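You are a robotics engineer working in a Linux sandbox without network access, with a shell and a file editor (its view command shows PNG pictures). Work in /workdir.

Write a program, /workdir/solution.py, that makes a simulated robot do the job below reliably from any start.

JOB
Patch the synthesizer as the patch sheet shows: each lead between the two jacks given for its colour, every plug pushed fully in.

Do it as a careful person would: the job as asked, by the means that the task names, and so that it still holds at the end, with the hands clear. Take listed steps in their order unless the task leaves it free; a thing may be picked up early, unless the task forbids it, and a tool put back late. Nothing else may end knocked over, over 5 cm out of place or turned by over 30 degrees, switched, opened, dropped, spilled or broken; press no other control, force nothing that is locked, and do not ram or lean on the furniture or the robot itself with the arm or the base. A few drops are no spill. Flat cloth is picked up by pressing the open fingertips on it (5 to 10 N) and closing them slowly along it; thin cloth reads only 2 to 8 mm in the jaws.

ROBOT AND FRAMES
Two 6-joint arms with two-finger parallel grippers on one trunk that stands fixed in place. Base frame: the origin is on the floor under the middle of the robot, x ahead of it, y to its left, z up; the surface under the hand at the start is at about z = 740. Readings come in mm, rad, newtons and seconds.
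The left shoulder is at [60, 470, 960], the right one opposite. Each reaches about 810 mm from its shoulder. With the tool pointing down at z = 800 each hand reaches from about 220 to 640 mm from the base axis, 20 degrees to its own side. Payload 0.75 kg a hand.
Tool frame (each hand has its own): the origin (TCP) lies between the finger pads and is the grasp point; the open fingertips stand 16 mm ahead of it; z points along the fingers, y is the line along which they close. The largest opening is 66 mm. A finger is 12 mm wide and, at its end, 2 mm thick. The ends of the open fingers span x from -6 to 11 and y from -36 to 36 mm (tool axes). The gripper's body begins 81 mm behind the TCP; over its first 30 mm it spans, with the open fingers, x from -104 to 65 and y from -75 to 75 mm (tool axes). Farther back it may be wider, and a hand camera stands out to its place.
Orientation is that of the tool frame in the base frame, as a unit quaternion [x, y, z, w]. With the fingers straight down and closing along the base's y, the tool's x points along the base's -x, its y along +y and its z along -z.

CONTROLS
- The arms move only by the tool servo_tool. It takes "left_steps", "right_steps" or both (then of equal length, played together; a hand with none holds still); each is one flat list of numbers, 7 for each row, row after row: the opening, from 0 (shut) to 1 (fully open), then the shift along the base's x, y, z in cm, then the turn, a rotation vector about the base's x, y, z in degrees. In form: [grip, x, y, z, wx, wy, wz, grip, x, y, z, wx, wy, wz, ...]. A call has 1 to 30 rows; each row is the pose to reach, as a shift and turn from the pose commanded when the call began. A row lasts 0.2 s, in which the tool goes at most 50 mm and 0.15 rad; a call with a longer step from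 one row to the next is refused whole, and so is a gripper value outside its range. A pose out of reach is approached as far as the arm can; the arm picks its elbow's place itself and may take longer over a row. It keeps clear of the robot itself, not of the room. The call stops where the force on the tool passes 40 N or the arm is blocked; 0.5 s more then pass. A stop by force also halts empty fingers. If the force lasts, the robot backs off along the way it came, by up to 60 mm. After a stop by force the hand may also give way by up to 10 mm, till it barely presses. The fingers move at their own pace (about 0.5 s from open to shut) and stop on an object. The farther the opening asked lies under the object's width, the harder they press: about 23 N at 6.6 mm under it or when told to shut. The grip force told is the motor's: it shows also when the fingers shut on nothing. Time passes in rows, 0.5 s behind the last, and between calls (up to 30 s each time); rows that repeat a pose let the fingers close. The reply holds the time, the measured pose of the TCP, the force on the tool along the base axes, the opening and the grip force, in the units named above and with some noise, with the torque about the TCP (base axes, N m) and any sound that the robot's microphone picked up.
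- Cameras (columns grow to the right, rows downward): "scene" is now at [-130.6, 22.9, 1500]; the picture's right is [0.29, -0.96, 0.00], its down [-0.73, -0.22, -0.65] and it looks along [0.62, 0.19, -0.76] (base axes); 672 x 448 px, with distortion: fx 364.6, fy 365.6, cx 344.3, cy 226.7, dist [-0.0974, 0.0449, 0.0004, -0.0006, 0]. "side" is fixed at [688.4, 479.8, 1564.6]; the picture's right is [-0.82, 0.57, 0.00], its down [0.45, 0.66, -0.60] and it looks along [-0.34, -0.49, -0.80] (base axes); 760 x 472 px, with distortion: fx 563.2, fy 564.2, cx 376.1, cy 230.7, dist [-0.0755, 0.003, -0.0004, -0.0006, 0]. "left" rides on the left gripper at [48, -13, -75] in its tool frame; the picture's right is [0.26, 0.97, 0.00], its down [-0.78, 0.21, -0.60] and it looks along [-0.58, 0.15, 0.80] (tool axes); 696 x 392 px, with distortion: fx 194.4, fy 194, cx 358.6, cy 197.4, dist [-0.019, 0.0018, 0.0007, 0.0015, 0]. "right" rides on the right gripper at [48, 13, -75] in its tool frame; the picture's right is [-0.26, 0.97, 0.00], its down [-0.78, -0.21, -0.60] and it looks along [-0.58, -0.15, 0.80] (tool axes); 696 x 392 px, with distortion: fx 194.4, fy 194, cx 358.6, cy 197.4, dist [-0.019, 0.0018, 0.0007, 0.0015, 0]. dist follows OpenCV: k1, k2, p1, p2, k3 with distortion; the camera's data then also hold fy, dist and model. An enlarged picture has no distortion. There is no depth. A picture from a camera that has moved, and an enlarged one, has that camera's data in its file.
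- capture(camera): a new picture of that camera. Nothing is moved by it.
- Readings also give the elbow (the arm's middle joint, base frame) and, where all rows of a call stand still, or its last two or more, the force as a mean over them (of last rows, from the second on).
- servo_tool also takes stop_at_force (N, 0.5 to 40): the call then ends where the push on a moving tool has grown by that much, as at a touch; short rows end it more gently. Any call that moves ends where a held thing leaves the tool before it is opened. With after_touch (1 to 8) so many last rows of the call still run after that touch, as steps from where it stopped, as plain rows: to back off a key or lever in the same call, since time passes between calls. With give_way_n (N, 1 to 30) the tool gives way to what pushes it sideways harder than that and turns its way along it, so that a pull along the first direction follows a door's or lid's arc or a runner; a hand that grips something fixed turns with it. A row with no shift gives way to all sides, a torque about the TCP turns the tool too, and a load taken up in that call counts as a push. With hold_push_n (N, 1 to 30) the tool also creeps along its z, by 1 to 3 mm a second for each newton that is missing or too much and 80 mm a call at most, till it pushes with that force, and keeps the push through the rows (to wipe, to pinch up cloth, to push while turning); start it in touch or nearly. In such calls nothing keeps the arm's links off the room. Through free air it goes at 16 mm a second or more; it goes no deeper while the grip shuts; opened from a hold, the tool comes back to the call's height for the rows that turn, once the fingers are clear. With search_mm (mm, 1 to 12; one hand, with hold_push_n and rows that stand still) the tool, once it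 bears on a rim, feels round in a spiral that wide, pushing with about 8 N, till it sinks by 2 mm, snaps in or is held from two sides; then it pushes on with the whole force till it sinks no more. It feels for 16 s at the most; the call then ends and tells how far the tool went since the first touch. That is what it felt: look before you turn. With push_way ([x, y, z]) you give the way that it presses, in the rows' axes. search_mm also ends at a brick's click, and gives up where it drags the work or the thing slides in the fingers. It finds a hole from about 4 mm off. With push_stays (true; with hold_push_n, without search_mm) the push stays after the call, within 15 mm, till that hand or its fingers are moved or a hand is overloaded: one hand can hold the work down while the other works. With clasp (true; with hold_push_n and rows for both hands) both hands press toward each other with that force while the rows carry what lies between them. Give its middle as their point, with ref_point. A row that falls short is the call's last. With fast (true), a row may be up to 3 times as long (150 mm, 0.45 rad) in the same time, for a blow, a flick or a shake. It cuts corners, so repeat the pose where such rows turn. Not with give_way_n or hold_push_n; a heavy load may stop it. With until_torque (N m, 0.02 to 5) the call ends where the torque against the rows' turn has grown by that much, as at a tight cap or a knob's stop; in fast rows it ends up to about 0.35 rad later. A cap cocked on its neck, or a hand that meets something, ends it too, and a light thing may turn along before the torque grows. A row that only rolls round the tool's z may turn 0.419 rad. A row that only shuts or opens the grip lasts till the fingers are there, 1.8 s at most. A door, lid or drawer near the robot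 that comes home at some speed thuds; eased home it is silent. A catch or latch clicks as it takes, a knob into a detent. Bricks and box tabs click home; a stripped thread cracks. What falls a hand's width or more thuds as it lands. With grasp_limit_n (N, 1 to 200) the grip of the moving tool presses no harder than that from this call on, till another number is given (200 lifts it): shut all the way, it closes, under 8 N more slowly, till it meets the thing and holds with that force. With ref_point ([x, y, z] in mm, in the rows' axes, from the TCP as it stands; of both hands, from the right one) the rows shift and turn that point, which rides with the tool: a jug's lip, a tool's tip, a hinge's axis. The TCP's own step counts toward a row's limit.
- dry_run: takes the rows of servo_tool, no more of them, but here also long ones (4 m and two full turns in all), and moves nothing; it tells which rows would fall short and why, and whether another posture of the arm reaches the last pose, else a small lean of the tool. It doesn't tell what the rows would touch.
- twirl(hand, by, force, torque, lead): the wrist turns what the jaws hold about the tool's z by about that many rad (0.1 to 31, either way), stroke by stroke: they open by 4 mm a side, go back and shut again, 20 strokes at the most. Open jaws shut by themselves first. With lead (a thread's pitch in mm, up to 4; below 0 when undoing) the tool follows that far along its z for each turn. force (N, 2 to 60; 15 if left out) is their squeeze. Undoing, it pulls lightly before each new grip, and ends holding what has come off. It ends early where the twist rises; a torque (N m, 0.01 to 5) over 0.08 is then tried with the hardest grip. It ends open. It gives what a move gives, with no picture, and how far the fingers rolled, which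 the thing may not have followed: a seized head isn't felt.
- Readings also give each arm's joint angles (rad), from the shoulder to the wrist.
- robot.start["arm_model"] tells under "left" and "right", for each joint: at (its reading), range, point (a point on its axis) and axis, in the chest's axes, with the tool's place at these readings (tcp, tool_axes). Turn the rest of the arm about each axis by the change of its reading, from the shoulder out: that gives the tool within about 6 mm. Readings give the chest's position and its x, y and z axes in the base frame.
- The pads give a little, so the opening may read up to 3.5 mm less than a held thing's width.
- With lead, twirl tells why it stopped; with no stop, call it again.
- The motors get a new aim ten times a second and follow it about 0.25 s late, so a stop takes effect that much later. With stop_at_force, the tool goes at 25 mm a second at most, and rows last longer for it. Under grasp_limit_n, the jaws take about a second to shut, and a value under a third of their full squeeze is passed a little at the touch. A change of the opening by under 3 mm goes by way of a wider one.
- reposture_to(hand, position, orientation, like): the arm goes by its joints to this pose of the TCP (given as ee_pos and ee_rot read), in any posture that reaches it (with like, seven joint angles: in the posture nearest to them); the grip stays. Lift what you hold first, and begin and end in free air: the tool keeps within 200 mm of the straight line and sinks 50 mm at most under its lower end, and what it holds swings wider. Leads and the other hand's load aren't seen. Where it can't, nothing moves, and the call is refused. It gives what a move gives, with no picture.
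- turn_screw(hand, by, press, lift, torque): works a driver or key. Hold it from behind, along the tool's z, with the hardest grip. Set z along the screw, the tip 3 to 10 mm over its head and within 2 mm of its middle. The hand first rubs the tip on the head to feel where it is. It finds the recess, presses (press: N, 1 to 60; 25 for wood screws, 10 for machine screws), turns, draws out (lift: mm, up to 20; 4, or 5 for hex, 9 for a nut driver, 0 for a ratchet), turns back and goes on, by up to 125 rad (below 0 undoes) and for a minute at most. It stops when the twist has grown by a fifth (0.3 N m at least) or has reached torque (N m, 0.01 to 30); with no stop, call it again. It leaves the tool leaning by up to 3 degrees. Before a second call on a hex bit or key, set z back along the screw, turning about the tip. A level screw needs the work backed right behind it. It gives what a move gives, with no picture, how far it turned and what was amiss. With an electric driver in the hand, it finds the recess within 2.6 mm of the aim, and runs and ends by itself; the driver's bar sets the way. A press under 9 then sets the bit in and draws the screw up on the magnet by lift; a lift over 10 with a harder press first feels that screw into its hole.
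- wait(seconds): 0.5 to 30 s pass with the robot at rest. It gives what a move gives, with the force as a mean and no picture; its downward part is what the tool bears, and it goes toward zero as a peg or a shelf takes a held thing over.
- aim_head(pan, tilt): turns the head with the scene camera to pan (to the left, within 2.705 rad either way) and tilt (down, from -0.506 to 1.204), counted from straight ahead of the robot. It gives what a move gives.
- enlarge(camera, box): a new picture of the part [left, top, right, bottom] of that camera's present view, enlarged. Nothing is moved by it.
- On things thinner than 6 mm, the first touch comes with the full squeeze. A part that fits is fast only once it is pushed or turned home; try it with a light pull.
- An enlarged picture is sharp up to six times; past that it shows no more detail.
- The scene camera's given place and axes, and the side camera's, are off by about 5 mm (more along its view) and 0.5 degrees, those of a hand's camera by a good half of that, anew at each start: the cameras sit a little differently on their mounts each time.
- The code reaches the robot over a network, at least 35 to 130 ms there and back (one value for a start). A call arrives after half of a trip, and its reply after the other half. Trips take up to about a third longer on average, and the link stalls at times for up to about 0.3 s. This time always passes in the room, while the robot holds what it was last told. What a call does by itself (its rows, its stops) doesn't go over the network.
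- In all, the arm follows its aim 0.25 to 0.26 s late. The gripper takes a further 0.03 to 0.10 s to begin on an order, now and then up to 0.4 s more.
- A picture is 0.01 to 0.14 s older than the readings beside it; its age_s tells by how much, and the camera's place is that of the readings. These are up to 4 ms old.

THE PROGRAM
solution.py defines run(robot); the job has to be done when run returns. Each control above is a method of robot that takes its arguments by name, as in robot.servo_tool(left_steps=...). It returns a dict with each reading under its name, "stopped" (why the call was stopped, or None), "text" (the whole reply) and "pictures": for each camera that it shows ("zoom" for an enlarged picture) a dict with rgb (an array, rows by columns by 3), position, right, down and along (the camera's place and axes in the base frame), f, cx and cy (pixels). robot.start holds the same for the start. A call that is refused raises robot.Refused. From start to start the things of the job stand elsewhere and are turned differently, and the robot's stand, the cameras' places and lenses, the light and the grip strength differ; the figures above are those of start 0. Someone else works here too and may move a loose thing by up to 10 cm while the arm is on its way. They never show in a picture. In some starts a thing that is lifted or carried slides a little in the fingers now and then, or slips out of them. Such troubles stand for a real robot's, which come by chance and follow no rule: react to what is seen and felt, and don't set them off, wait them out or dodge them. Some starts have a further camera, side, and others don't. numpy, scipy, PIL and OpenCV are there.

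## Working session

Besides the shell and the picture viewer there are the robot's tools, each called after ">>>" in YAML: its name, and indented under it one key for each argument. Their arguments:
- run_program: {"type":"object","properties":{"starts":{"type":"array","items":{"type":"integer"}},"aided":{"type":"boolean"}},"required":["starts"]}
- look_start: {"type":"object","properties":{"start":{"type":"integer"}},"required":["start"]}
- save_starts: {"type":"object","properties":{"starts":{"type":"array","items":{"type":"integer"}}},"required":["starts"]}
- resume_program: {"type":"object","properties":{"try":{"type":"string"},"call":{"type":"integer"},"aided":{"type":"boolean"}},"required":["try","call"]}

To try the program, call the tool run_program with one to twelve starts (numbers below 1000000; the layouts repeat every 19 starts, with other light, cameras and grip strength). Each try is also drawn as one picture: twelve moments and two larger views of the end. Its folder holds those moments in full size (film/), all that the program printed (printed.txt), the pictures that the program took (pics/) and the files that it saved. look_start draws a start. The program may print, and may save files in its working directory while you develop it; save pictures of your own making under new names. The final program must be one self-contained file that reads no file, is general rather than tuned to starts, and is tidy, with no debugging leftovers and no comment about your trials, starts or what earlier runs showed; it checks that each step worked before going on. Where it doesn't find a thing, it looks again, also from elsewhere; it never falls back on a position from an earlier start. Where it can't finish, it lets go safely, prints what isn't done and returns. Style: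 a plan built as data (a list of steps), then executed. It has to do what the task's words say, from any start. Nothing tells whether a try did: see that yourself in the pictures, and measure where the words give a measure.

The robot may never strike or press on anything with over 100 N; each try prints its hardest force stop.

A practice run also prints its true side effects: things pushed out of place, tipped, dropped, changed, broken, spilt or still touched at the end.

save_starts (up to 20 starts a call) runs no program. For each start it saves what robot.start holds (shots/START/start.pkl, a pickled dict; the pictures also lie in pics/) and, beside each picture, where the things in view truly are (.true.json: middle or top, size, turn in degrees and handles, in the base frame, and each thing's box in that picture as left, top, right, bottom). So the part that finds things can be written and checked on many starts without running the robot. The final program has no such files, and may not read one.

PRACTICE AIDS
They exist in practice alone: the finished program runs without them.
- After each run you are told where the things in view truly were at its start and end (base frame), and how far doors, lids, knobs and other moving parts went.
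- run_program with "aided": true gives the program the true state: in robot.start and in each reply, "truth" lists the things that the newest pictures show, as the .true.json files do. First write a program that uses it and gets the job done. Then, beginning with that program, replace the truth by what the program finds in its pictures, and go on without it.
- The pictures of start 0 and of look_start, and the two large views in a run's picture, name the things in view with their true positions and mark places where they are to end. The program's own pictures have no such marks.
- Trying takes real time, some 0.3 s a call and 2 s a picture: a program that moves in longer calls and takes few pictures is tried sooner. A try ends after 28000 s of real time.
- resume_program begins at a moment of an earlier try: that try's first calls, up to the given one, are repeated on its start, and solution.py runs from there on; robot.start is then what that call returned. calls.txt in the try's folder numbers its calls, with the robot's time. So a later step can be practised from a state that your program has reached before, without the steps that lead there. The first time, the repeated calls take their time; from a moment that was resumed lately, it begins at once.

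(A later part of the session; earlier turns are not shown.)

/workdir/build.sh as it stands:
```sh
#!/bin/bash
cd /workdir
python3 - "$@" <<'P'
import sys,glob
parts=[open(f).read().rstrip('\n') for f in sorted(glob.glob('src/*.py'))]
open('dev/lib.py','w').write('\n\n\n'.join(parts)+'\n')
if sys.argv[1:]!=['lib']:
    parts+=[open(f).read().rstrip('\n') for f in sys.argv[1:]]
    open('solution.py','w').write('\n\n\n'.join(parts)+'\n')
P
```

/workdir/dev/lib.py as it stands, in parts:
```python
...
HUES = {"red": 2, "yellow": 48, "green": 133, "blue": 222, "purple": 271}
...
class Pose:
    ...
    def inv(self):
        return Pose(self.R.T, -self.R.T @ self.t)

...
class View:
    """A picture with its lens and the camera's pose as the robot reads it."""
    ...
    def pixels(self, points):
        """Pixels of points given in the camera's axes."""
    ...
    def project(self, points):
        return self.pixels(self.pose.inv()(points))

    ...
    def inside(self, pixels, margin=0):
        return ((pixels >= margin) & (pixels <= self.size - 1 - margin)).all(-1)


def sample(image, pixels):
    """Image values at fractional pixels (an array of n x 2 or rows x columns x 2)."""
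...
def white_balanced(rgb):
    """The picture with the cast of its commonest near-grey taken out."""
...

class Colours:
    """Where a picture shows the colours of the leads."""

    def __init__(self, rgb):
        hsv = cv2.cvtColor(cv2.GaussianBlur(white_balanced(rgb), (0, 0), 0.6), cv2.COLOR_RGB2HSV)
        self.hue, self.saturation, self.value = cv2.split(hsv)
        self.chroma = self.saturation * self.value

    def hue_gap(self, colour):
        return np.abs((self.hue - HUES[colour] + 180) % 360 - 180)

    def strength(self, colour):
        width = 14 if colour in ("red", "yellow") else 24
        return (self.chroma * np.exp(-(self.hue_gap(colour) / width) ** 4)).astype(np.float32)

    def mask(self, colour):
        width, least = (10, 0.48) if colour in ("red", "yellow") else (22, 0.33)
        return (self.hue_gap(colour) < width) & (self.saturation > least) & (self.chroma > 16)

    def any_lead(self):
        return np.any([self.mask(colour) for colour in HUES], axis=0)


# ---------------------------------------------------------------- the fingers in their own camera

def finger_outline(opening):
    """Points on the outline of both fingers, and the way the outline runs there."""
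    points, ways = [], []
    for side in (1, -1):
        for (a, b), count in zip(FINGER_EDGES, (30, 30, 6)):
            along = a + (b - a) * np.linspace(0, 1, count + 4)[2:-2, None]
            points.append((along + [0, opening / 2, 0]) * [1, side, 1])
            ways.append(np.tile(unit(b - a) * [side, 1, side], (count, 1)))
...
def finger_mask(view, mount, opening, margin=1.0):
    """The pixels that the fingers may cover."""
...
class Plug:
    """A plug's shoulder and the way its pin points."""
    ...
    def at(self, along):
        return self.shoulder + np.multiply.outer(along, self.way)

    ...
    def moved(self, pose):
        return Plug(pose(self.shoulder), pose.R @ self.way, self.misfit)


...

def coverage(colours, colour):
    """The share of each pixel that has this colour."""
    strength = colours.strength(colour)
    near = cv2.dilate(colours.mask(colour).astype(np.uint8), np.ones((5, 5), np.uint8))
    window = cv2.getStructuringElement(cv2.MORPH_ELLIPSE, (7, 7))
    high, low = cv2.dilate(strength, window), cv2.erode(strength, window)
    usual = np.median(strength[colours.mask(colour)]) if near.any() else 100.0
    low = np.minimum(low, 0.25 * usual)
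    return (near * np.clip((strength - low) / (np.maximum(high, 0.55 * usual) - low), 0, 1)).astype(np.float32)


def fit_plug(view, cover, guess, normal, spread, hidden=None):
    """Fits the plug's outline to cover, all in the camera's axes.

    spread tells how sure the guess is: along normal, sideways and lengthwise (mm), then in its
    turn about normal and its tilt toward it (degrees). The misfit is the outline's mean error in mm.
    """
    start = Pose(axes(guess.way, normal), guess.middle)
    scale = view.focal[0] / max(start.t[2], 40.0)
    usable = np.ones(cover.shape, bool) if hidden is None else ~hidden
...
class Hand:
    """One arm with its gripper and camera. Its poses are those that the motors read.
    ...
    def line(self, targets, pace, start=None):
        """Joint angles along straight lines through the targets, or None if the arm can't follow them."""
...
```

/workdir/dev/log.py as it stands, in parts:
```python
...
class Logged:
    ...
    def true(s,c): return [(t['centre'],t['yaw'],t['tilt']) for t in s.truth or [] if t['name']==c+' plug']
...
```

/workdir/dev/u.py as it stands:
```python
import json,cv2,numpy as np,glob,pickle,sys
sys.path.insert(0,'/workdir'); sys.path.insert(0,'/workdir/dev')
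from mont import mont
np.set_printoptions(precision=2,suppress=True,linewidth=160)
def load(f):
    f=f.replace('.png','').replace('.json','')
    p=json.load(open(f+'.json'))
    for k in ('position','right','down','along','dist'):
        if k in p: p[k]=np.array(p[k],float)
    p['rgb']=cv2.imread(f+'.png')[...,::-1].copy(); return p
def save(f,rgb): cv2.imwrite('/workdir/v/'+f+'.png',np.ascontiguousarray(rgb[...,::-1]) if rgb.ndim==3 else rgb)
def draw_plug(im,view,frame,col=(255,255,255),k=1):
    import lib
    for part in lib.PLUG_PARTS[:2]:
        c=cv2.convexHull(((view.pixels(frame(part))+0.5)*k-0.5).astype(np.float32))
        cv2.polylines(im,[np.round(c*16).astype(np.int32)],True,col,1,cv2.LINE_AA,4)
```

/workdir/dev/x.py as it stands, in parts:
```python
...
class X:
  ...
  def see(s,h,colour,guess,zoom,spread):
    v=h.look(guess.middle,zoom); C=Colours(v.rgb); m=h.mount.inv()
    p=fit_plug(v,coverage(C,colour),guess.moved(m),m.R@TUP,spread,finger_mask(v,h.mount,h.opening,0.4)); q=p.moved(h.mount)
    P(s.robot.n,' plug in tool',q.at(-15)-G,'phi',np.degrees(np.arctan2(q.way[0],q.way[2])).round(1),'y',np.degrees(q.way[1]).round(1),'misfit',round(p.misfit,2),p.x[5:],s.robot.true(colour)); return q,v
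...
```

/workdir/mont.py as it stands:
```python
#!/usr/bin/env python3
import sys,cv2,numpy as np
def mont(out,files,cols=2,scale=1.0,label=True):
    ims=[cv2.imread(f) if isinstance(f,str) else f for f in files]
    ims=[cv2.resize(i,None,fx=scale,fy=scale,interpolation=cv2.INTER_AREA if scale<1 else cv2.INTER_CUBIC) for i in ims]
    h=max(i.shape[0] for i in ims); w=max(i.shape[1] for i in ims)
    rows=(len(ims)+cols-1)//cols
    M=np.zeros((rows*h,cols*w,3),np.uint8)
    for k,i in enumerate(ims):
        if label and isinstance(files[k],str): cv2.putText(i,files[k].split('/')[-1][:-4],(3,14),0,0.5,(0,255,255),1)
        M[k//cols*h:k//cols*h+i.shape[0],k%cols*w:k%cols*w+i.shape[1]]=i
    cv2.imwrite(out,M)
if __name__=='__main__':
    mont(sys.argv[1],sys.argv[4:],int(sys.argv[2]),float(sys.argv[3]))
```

View /workdir/v/a.png

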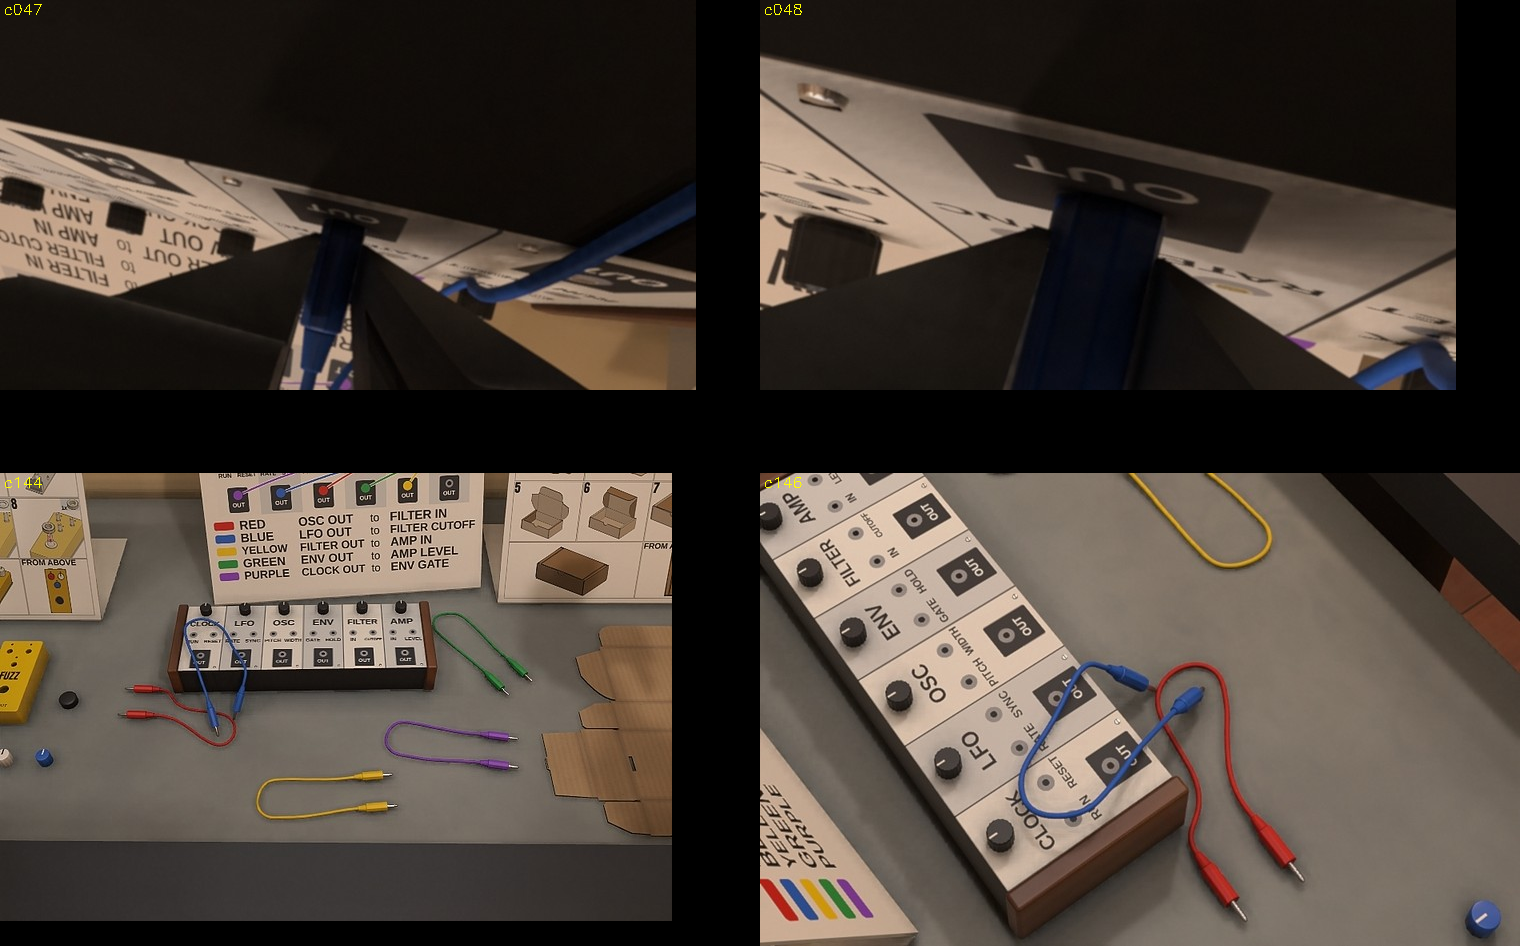

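View /workdir/v/b.png

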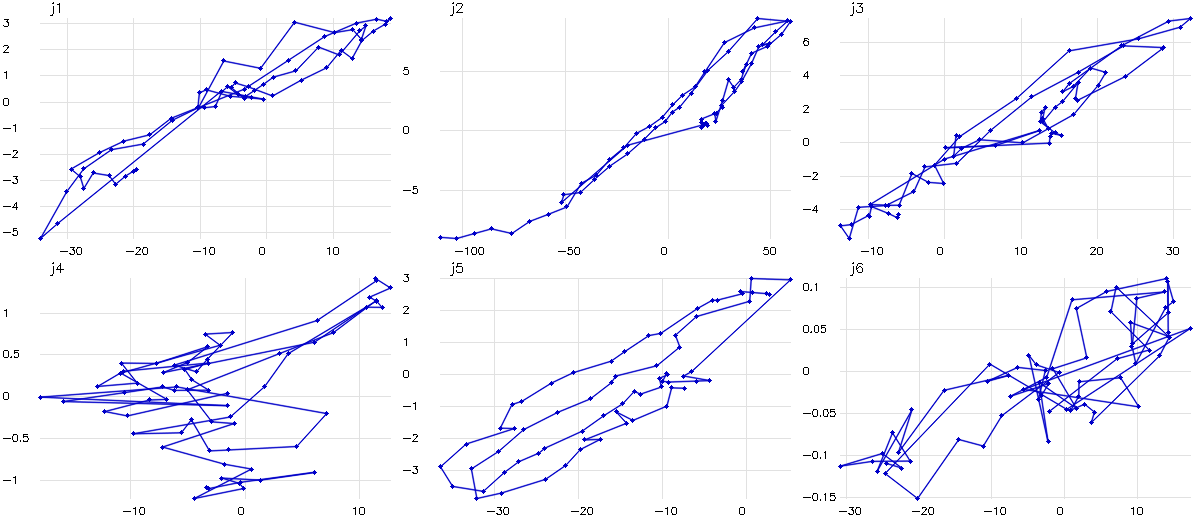

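```bash
cd /workdir; cat >> dev/u.py <<'E'
def run_pics(R):
    """call number -> (picture file, reply)"""
    fs=sorted(glob.glob(R+'/pics/*zoom*.png'),key=lambda f:int(f.split('/')[-1].split('_')[0])); log=pickle.load(open(R+'/log.pkl','rb'))
    return {l[0]:(f,l[3],l[2]) for l,f in zip([l for l in log if l[1]=='enlarge'],fs)}
E
cat > dev/t4.py <<'E'
from u import *
from lib import *
ims=[]
for R,n in (('runs/009_start0',21),('runs/009_start0',30),('runs/015_start0',26),('runs/015_start0',47)):
    v=View(load(run_pics(R)[n][0])); C=Colours(v.rgb)
    s=np.s_[:,250:450]
    a=np.clip(255*(v.rgb/255.)**0.5,0,255).astype(np.uint8)[s]
    sat=(C.saturation*np.exp(-(C.hue_gap('blue')/24)**4)*255)[s]; ch=np.clip(C.chroma*5,0,255)[s]
    ims.append(np.hstack([a,np.dstack([sat]*3),np.dstack([ch]*3)]).astype(np.uint8))
    print(v.rgb[280,300:375:5].tolist())
save('a',np.vstack([np.hstack(ims[:2]),np.hstack(ims[2:])]))
E
python3 dev/t4.py
```

```text
[[84, 76, 67], [82, 74, 66], [6, 9, 17], [8, 14, 28], [5, 15, 33], [10, 19, 40], [9, 18, 37], [10, 18, 36], [11, 19, 42], [14, 25, 50], [15, 26, 49], [14, 23, 43], [6, 10, 19], [26, 23, 23], [81, 74, 67]]
[[33, 28, 23], [36, 31, 28], [3, 5, 11], [3, 4, 13], [3, 5, 14], [8, 10, 19], [10, 13, 22], [3, 8, 20], [4, 6, 15], [1, 3, 10], [1, 2, 6], [4, 4, 6], [10, 8, 9], [17, 14, 14], [21, 16, 15]]
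[[33, 27, 23], [33, 27, 22], [11, 10, 15], [3, 5, 14], [4, 6, 14], [6, 7, 15], [9, 11, 21], [5, 9, 21], [4, 7, 17], [2, 5, 12], [2, 3, 6], [3, 3, 4], [7, 7, 7], [15, 12, 12], [19, 16, 15]]
[[23, 19, 16], [24, 20, 16], [15, 15, 21], [7, 11, 22], [3, 6, 14], [5, 6, 14], [8, 10, 19], [5, 7, 17], [4, 7, 15], [2, 4, 10], [0, 1, 6], [7, 6, 8], [5, 5, 5], [14, 12, 12], [17, 14, 14]]
```

View /workdir/v/a.png

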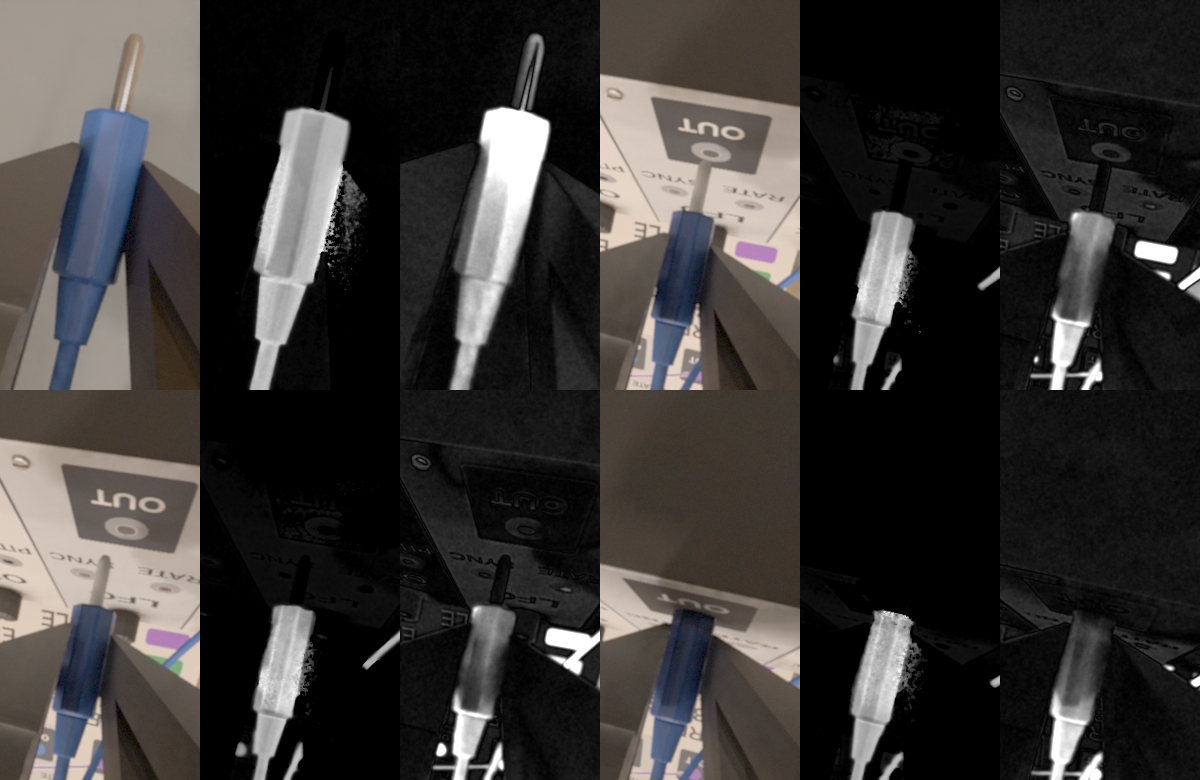

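```bash
cd /workdir; cat > dev/t4.py <<'E'
from u import *
from lib import *
import lib
st=pickle.load(open('shots/0/start.pkl','rb'))
class Rb: start=st
h=Hand(Rb,'left')
TILT=np.radians(35)
WAY=np.array([np.cos(TILT),0,np.sin(TILT)]); TUP=np.array([np.sin(TILT),0,-np.cos(TILT)])
G=np.array([-2,0,16.])+5.1*TUP
def cov1(C,colour):
    width = 14 if colour in ("red", "yellow") else 24
    s=C.chroma/(C.value+5)*np.exp(-(C.hue_gap(colour)/width)**4)
    return np.clip((s-0.12)/0.36,0,1).astype(np.float32)
def cov2(C,colour,rgb):
    c=cov1(C,colour); m=(c>0.5).astype(np.uint8); k=np.ones((3,3),np.uint8); I=rgb.astype(np.float32)
    def near(w): 
        w=w.astype(np.float32); return cv2.GaussianBlur(I*w[...,None],(0,0),1.6)/(cv2.GaussianBlur(w,(0,0),1.6)[...,None]+1e-9)
    k2=cv2.getStructuringElement(cv2.MORPH_ELLIPSE,(5,5))
    inner=cv2.erode(m,k2); outer=1-cv2.dilate(m,k2); F=near(inner+1e-3*m); B=near(outer+1e-3*(1-m))
    a=(((I-B)*(F-B)).sum(-1)+60*c)/(((F-B)**2).sum(-1)+60)
    return cv2.GaussianBlur(np.where(inner,1,np.where(outer,0,np.clip(a,0,1))).astype(np.float32),(0,0),0.5)
ims=[]
for R,ns in (('runs/009_start0',(10,14,16,19,21,24,26,30,36,44,45)),('runs/012_start0',(21,24,26,47,69,80))):
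  F=run_pics(R)
  for n in ns:
    v=View(load(F[n][0])); op=F[n][1]['left_grip_width']; m=h.mount.inv(); C=Colours(v.rgb); fm=finger_mask(v,h.mount,op,0.4); o=[]
    for cov in (cov1(C,'blue'),cov2(C,'blue',v.rgb)):
        p=fit_plug(v,cov,Plug(G+15*WAY,WAY).moved(m),m.R@TUP,[4,4,4,5,8],fm); q=p.moved(h.mount)
        o+=[q.at(-15)-G,q.tip-G-29*WAY,np.degrees(np.arctan2(q.way[0],q.way[2])).round(1),p.x[5:].round(1),round(p.misfit,2),'|']
    print(n,*o)
    if R[-8]=='9' and n in (16,21,30):
        k=2; im=cv2.resize(np.clip(v.rgb*1.8,0,255).astype(np.uint8),None,fx=k,fy=k,interpolation=cv2.INTER_CUBIC); draw_plug(im,v,p.frame,k=k)
        for q in v.pixels([p.tip]): cv2.circle(im,tuple(np.round((q+.5)*k-.5).astype(int)),2,(255,0,0),-1)
        ims.append(im[:,520:880])
save('a',np.hstack(ims))
E
python3 dev/t4.py
```

```text
Traceback (most recent call last):
  File "/workdir/dev/t4.py", line 26, in <module>
    v=View(load(F[n][0])); op=F[n][1]['left_grip_width']; m=h.mount.inv(); C=Colours(v.rgb); fm=finger_mask(v,h.mount,op,0.4); o=[]
                              ~~~~~~~^^^^^^^^^^^^^^^^^^^
KeyError: 'left_grip_width'
```

View /workdir/v/a.png

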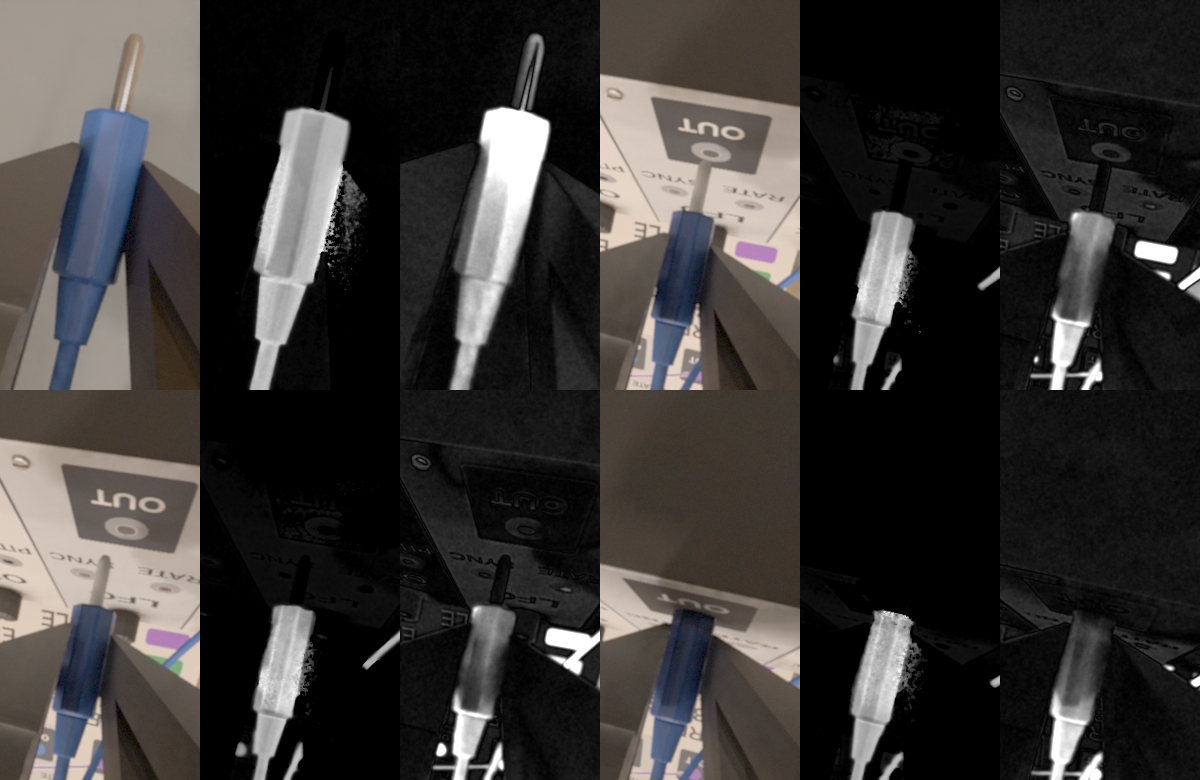

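```bash
cd /workdir; python3 - <<'E'
s=open('dev/u.py').read()
s=s.replace("    return {l[0]:(f,l[3],l[2])","    last={}\n    for l in log: last={**last,**l[3]}; l[3].update(last)\n    return {l[0]:(f,l[3],l[2])")
open('dev/u.py','w').write(s)
E
python3 dev/t4.py
```

```text
10 [-3.18 -0.98  5.01] [-3.97 -0.61  6.08] 52.4 [-14.1   0.2] 0.11 | [-3.33 -1.02  5.44] [-4.38 -0.76  6.84] 51.6 [23.8 -0.1] 0.11 |
14 [-1.85  0.51 -0.21] [-3.18  1.07  1.53] 50.7 [-16.    0.1] 0.12 | [-1.88  0.43 -0.12] [-3.15  0.83  1.55] 50.9 [22.7 -0.3] 0.12 |
16 [-1.45 -0.3  -0.39] [-2.06 -0.04  0.46] 52.9 [-2.9  0.3] 0.12 | [-1.55 -0.19  0.01] [-2.63  0.16  1.45] 51.4 [23.  -0.2] 0.13 |
19 [-0.65  0.08 -1.66] [-2.46  0.5   0.67] 49.2 [-15.3   0.4] 0.17 | [-1.07  0.19 -0.57] [-2.09  0.48  0.81] 51.6 [-18.9  -0.2] 0.16 |
21 [-1.49  0.35  0.91] [-0.75  0.28 -0.2 ] 57.6 [25.1 -0.7] 0.19 | [-1.25  0.2  -0.01] [-1.2   0.27 -0.08] 55.2 [25.7 -0.7] 0.12 |
24 [-2.09  0.42  1.31] [-3.15  1.12  2.72] 51.5 [-12.3  -0.6] 0.4 | [-1.37  0.07 -0.04] [-1.43  0.26  0.05] 54.8 [-5.8 -0.3] 0.27 |
26 [-1.86  0.4   0.77] [-2.22  1.08  1.26] 53.8 [-14.1  -0.7] 0.3 | [-1.26  0.21 -0.21] [-1.25  0.42 -0.22] 55.0 [-10.2  -0.4] 0.18 |
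30 [-2.4   0.63  2.15] [-1.6   0.72  0.93] 57.9 [-9.9 -0.4] 0.25 | [-1.38  0.16  0.11] [-1.67  0.14  0.51] 54.0 [-9.  -0.5] 0.17 |
36 [-2.58  0.58  2.6 ] [-3.11  0.83  3.33] 53.2 [-10.1  -0.6] 0.24 | [-1.56  0.3   0.48] [-1.42  0.29  0.28] 55.5 [-12.2  -0.4] 0.14 |
44 [-2.94  0.63  2.32] [-2.55  0.97  1.75] 56.4 [-11.3  -0.5] 0.21 | [-2.05  0.38  0.75] [-1.27  0.36 -0.42] 57.8 [-11.6  -0.4] 0.14 |
45 [-3.45  0.86  4.39] [-3.47  1.17  4.42] 54.9 [26.2  0.1] 0.09 | [-2.39  0.5   1.78] [-2.04  0.56  1.27] 56.2 [-14.2   0.1] 0.06 |
21 [-0.2  0.4  2.6] [ 0.64 -0.23  1.31] 58.0 [24.5 -0.6] 0.17 | [0.1  0.22 1.49] [ 0.26 -0.27  1.26] 55.6 [25.4 -0.7] 0.11 |
24 [-0.91  0.49  3.34] [-1.01  0.58  3.49] 54.7 [34.  -0.6] 0.37 | [-0.08  0.22  1.71] [-0.3   0.23  2.02] 54.3 [30.  -0.5] 0.28 |
26 [-1.08  0.44  3.74] [0.1  0.03 1.91] 59.3 [-8.1 -0.3] 0.28 | [-0.27  0.24  2.2 ] [-0.77 -0.02  2.88] 53.3 [-8.5 -0.4] 0.18 |
47 [-1.2   0.59  3.87] [-0.28  0.5   2.48] 58.3 [-11.3  -0.4] 0.22 | [-0.24  0.23  1.95] [0.05 0.1  1.53] 56.0 [-10.5  -0.5] 0.14 |
69 [-1.3   0.63  4.18] [-0.26  0.55  2.59] 58.8 [-11.8  -0.4] 0.24 | [-0.3   0.31  2.12] [0.48 0.13 0.94] 57.8 [-11.5  -0.4] 0.16 |
80 [-1.16  0.58  3.79] [-0.34  0.53  2.55] 57.9 [-13.2  -0.5] 0.23 | [-0.27  0.11  2.  ] [ 0.04 -0.11  1.54] 56.1 [-5.6 -0.5] 0.14 |
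```

View /workdir/v/a.png

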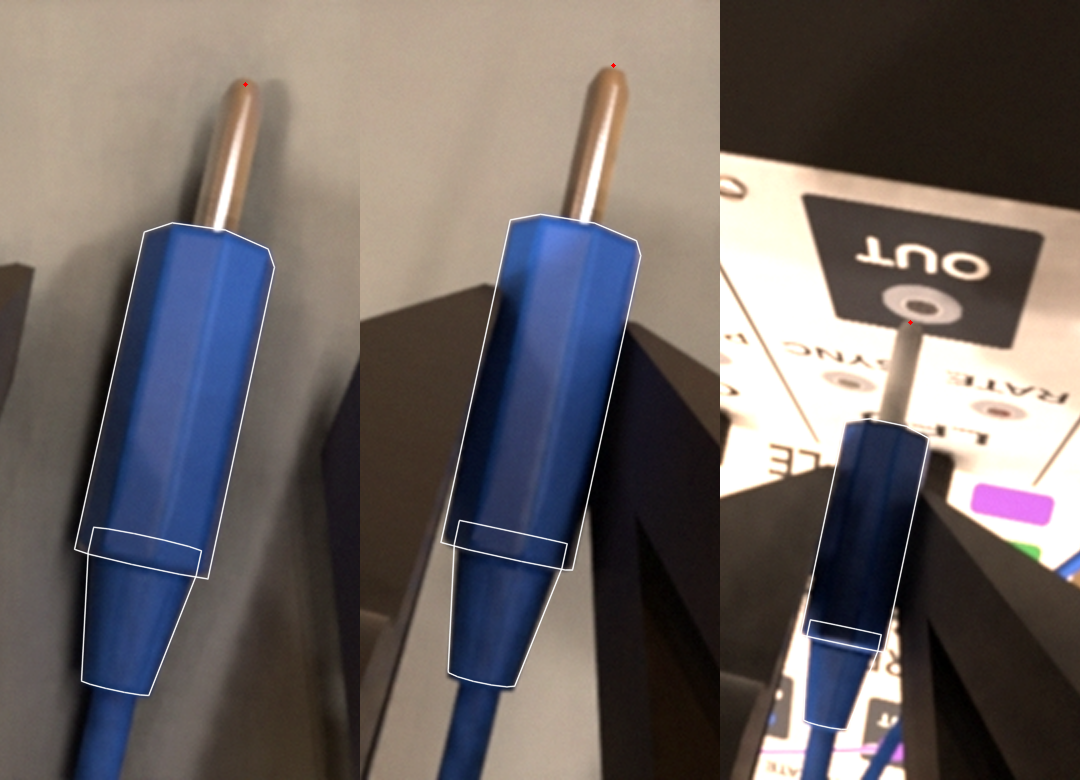

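```bash
cd /workdir; python3 - <<'E'
s=open('src/30_plug.py').read()
a=s.index('def coverage'); b=s.index('def fit_plug')
s=s[:a]+s[b:]
s=s.replace("coverage(colours, colour)","colours.cover(colour)")
open('src/30_plug.py','w').write(s)
s=open('src/20_colour.py').read()
s=s[:s.index('class Colours')]+'''class Colours:
    """Where a picture shows the colours of the leads."""

    def __init__(self, rgb):
        self.rgb = white_balanced(rgb)
        self.hue, saturation, value = cv2.split(cv2.cvtColor(cv2.GaussianBlur(self.rgb, (0, 0), 0.6), cv2.COLOR_RGB2HSV))
        self.saturation = saturation * value / (value + 5)

    def likeness(self, colour):
        """From 0 to 1, whatever the shade. Red and yellow must be purer, to tell them from wood and card."""
        width, least = (14, 0.45) if colour in ("red", "yellow") else (26, 0.3)
        gap = (self.hue - HUES[colour] + 180) % 360 - 180
        return np.clip(0.5 + (self.saturation * np.exp(-(gap / width) ** 4) - least) / 0.36, 0, 1)

    def mask(self, colour):
        return self.likeness(colour) > 0.5

    def any_lead(self):
        return np.any([self.mask(colour) for colour in HUES], axis=0)

    def cover(self, colour):
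        """The share of each pixel that has this colour: along an edge, the mix of what lies on either side."""
        likeness = self.likeness(colour)
        mask = (likeness > 0.5).astype(np.float32)
        disc = cv2.getStructuringElement(cv2.MORPH_ELLIPSE, (5, 5))
        inner, outer = cv2.erode(mask, disc), cv2.erode(1 - mask, disc)
        front, back = (cv2.GaussianBlur(self.rgb * weight[..., None], (0, 0), 1.6)
                       / (cv2.GaussianBlur(weight, (0, 0), 1.6)[..., None] + 1e-9)
                       for weight in (inner + 1e-3 * mask, outer + 1e-3 * (1 - mask)))
        share = (((self.rgb - back) * (front - back)).sum(-1) + 60 * likeness) / (((front - back) ** 2).sum(-1) + 60)
        return cv2.GaussianBlur(np.clip(share, inner, 1 - outer).astype(np.float32), (0, 0), 0.5)
'''
open('src/20_colour.py','w').write(s)
s=open('dev/x.py').read().replace("coverage(C,colour)","C.cover(colour)")
open('dev/x.py','w').write(s)
E
./build.sh lib; cat > dev/t8.py <<'E'
from u import *
from lib import *
for s in range(19):
    T={}
    for f in glob.glob(f'shots/{s}/pics/*.true.json'):
        for t in json.load(open(f))['things']:
            if 'plug' in t['name']: T[tuple(t['centre'])]=(t['name'][0],t['yaw'])
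    print(s,os.path.exists(f'shots/{s}/pics/000_side.png') if (os:=__import__('os')) else 0,' '.join(f'{v[0]}({k[0]:.0f},{k[1]:.0f},{v[1]+90:.0f})' for k,v in sorted(T.items(),key=lambda kv:(kv[1][0],kv[0]))))
E
python3 dev/t8.py; python3 mont.py v/a.png 2 1 shots/2/pics/000_scene.png shots/2/pics/000_side.png shots/0/pics/000_scene.png shots/0/pics/000_side.png shots/0/pics/000_left.png shots/0/pics/000_right.png 2>&1 | tail -1
```

```text
0 True b(303,328,97) b(347,333,97) g(458,-216,214) g(482,-253,214) p(326,-201,262) p(369,-208,262) r(401,282,89) r(445,281,89) y(265,-44,-85) y(309,-40,-85)
1 True b(272,109,105) b(315,120,104) g(492,-264,188) g(498,-308,188) p(268,-249,-76) p(310,-239,-76) r(389,153,56) r(426,129,56) y(394,-204,-71) y(435,-190,-71)
2 True b(212,157,94) b(253,152,93) g(388,-228,154) g(408,-189,154) p(254,-63,260) p(290,-70,260) r(318,182,99) r(361,189,99) y(312,-155,261) y(356,-162,261)
3 True b(244,56,108) b(281,81,111) g(405,-353,218) g(433,-387,218) p(246,-213,-85) p(291,-195,-82) r(324,28,66) r(367,18,70) y(316,-279,263) y(360,-284,263)
4 True b(286,221,63) b(325,201,63) g(450,-279,213) g(474,-316,213) p(215,-275,-77) p(258,-265,-77) r(325,113,93) r(369,115,93) y(319,-236,236) y(355,-261,236)
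5 True b(225,133,87) b(269,131,90) g(529,-268,189) g(536,-311,189) p(229,-113,253) p(267,-128,254) r(320,129,110) r(362,144,110) y(317,-140,-74) y(357,-124,-74)
6 True b(257,64,114) b(291,78,111) g(434,-345,160) g(449,-303,160) p(246,-235,267) p(290,-237,267) r(336,104,84) r(379,94,83) y(328,-262,-84) y(372,-257,-84)
7 True b(253,222,74) b(295,208,74) g(491,-260,167) g(501,-217,167) p(254,-64,-80) p(297,-57,-80) r(416,296,111) r(456,304,95) y(312,-164,262) y(356,-169,262)
8 True b(359,300,86) b(402,296,86) g(528,-200,168) g(537,-157,168) p(347,-135,-79) p(390,-127,-79) r(383,160,116) r(422,179,116) y(387,34,254) y(414,15,248)
9 True b(343,179,88) b(384,171,87) g(512,-146,164) g(524,-103,164) p(276,-89,-89) p(320,-88,-89) r(363,264,90) r(408,266,90) y(358,46,-75) y(400,58,-74)
10 True b(249,316,112) b(290,333,112) g(487,-166,173) g(492,-122,173) p(297,-41,261) p(340,-46,263) r(328,217,56) r(366,193,57) y(329,-114,-86) y(373,-112,-87)
11 True b(236,273,83) b(280,268,83) g(546,-164,188) g(552,-208,188) p(327,-178,257) p(370,-188,257) r(319,275,101) r(362,283,101) y(318,-35,-58) y(355,-12,-58)
12 True b(304,285,116) b(343,305,116) g(422,-244,162) g(435,-202,162) p(254,-193,-62) p(292,-172,-62) r(406,294,110) r(448,309,110) y(329,-80,-82) y(372,-74,-82)
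13 True b(277,163,81) b(320,155,81) g(522,-359,178) g(524,-315,178) p(291,-302,-89) p(335,-301,-89) r(363,169,107) r(405,182,107) y(375,-262,247) y(416,-279,247)
14 True b(275,61,108) b(317,76,107) g(537,-320,163) g(550,-278,163) p(300,-123,257) p(349,-133,256) r(378,187,121) r(416,209,121) y(367,-226,-66) y(407,-208,-66)
15 True b(351,175,117) b(390,195,117) g(447,-309,203) g(464,-349,203) p(275,-183,260) p(303,-189,257) r(451,196,80) r(495,188,80) y(365,-229,-78) y(408,-219,-76)
16 True b(390,191,98) b(434,197,98) g(507,-294,179) g(507,-250,179) p(287,-216,249) p(328,-232,249) r(398,76,91) r(442,76,91) y(375,-222,255) y(418,-233,255)
17 True b(230,135,83) b(273,129,83) g(387,-322,215) g(412,-358,215) p(220,-214,-86) p(264,-211,-86) r(386,188,93) r(430,191,93) y(331,-198,-75) y(373,-187,-75)
18 True b(273,105,82) b(317,99,82) g(586,-362,176) g(589,-318,176) p(383,-243,-89) p(416,-255,266) r(365,25,88) r(409,22,88) y(401,-178,257) y(446,-185,264)
```

View /workdir/v/a.png

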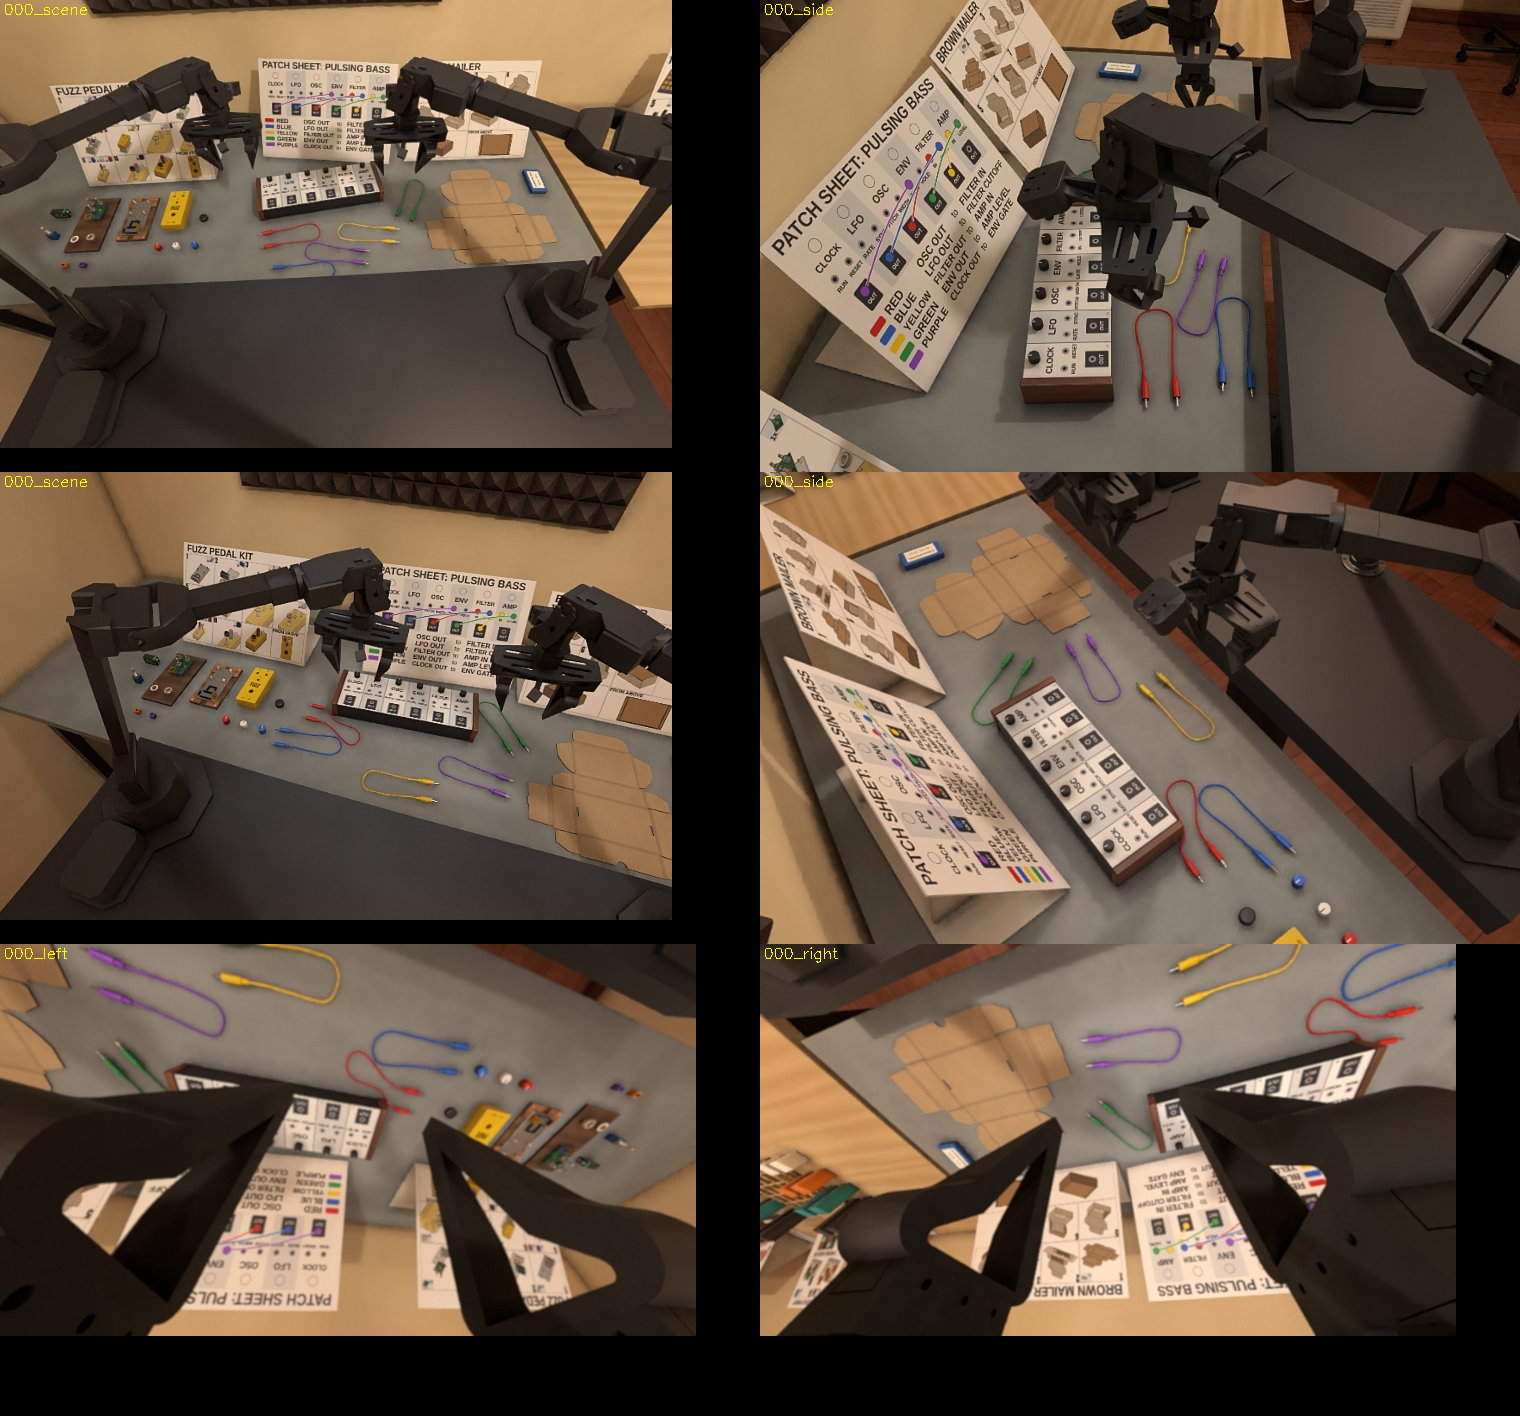

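```bash
cd /workdir; cat > dev/t8.py <<'E'
from u import *
from lib import *
import os
xs=np.arange(120,260,1.); zs=np.arange(700,880,1.); X,Z=np.meshgrid(xs,zs); acc={}
for cam in ('scene','side','left','right'):
    S=np.zeros(X.shape)
    for s in range(40):
        f=f'shots/{s}/pics/000_{cam}'
        if not os.path.exists(f+'.png'): continue
        v=View(load(f)); g=np.log(cv2.GaussianBlur(v.grey,(0,0),0.8)+10); m=np.minimum(np.hypot(cv2.Sobel(g,-1,1,0),cv2.Sobel(g,-1,0,1)),1.0)
        for y in np.linspace(-300,300,13):
            px=v.project(np.stack([X,X*0+y,Z],-1)); S+=sample(m,px)*v.inside(px)
    acc[cam]=(S-S.min())/np.ptp(S)
im=cv2.resize((np.dstack([acc['scene'],acc['side'],(acc['left']+acc['right'])/2])*255).astype(np.uint8)[::-1],None,fx=4,fy=4)
for x in range(120,260,20): cv2.putText(im,str(x),((x-120)*4,715),0,.4,(255,255,255)); cv2.line(im,((x-120)*4,0),((x-120)*4,720),(90,90,90))
for z in range(700,880,20): cv2.putText(im,str(z),(0,(880-z)*4),0,.4,(255,255,255)); cv2.line(im,(0,(880-z)*4),(560,(880-z)*4),(90,90,90))
save('a',im)
E
python3 dev/t8.py
```

```text
(no output)
```

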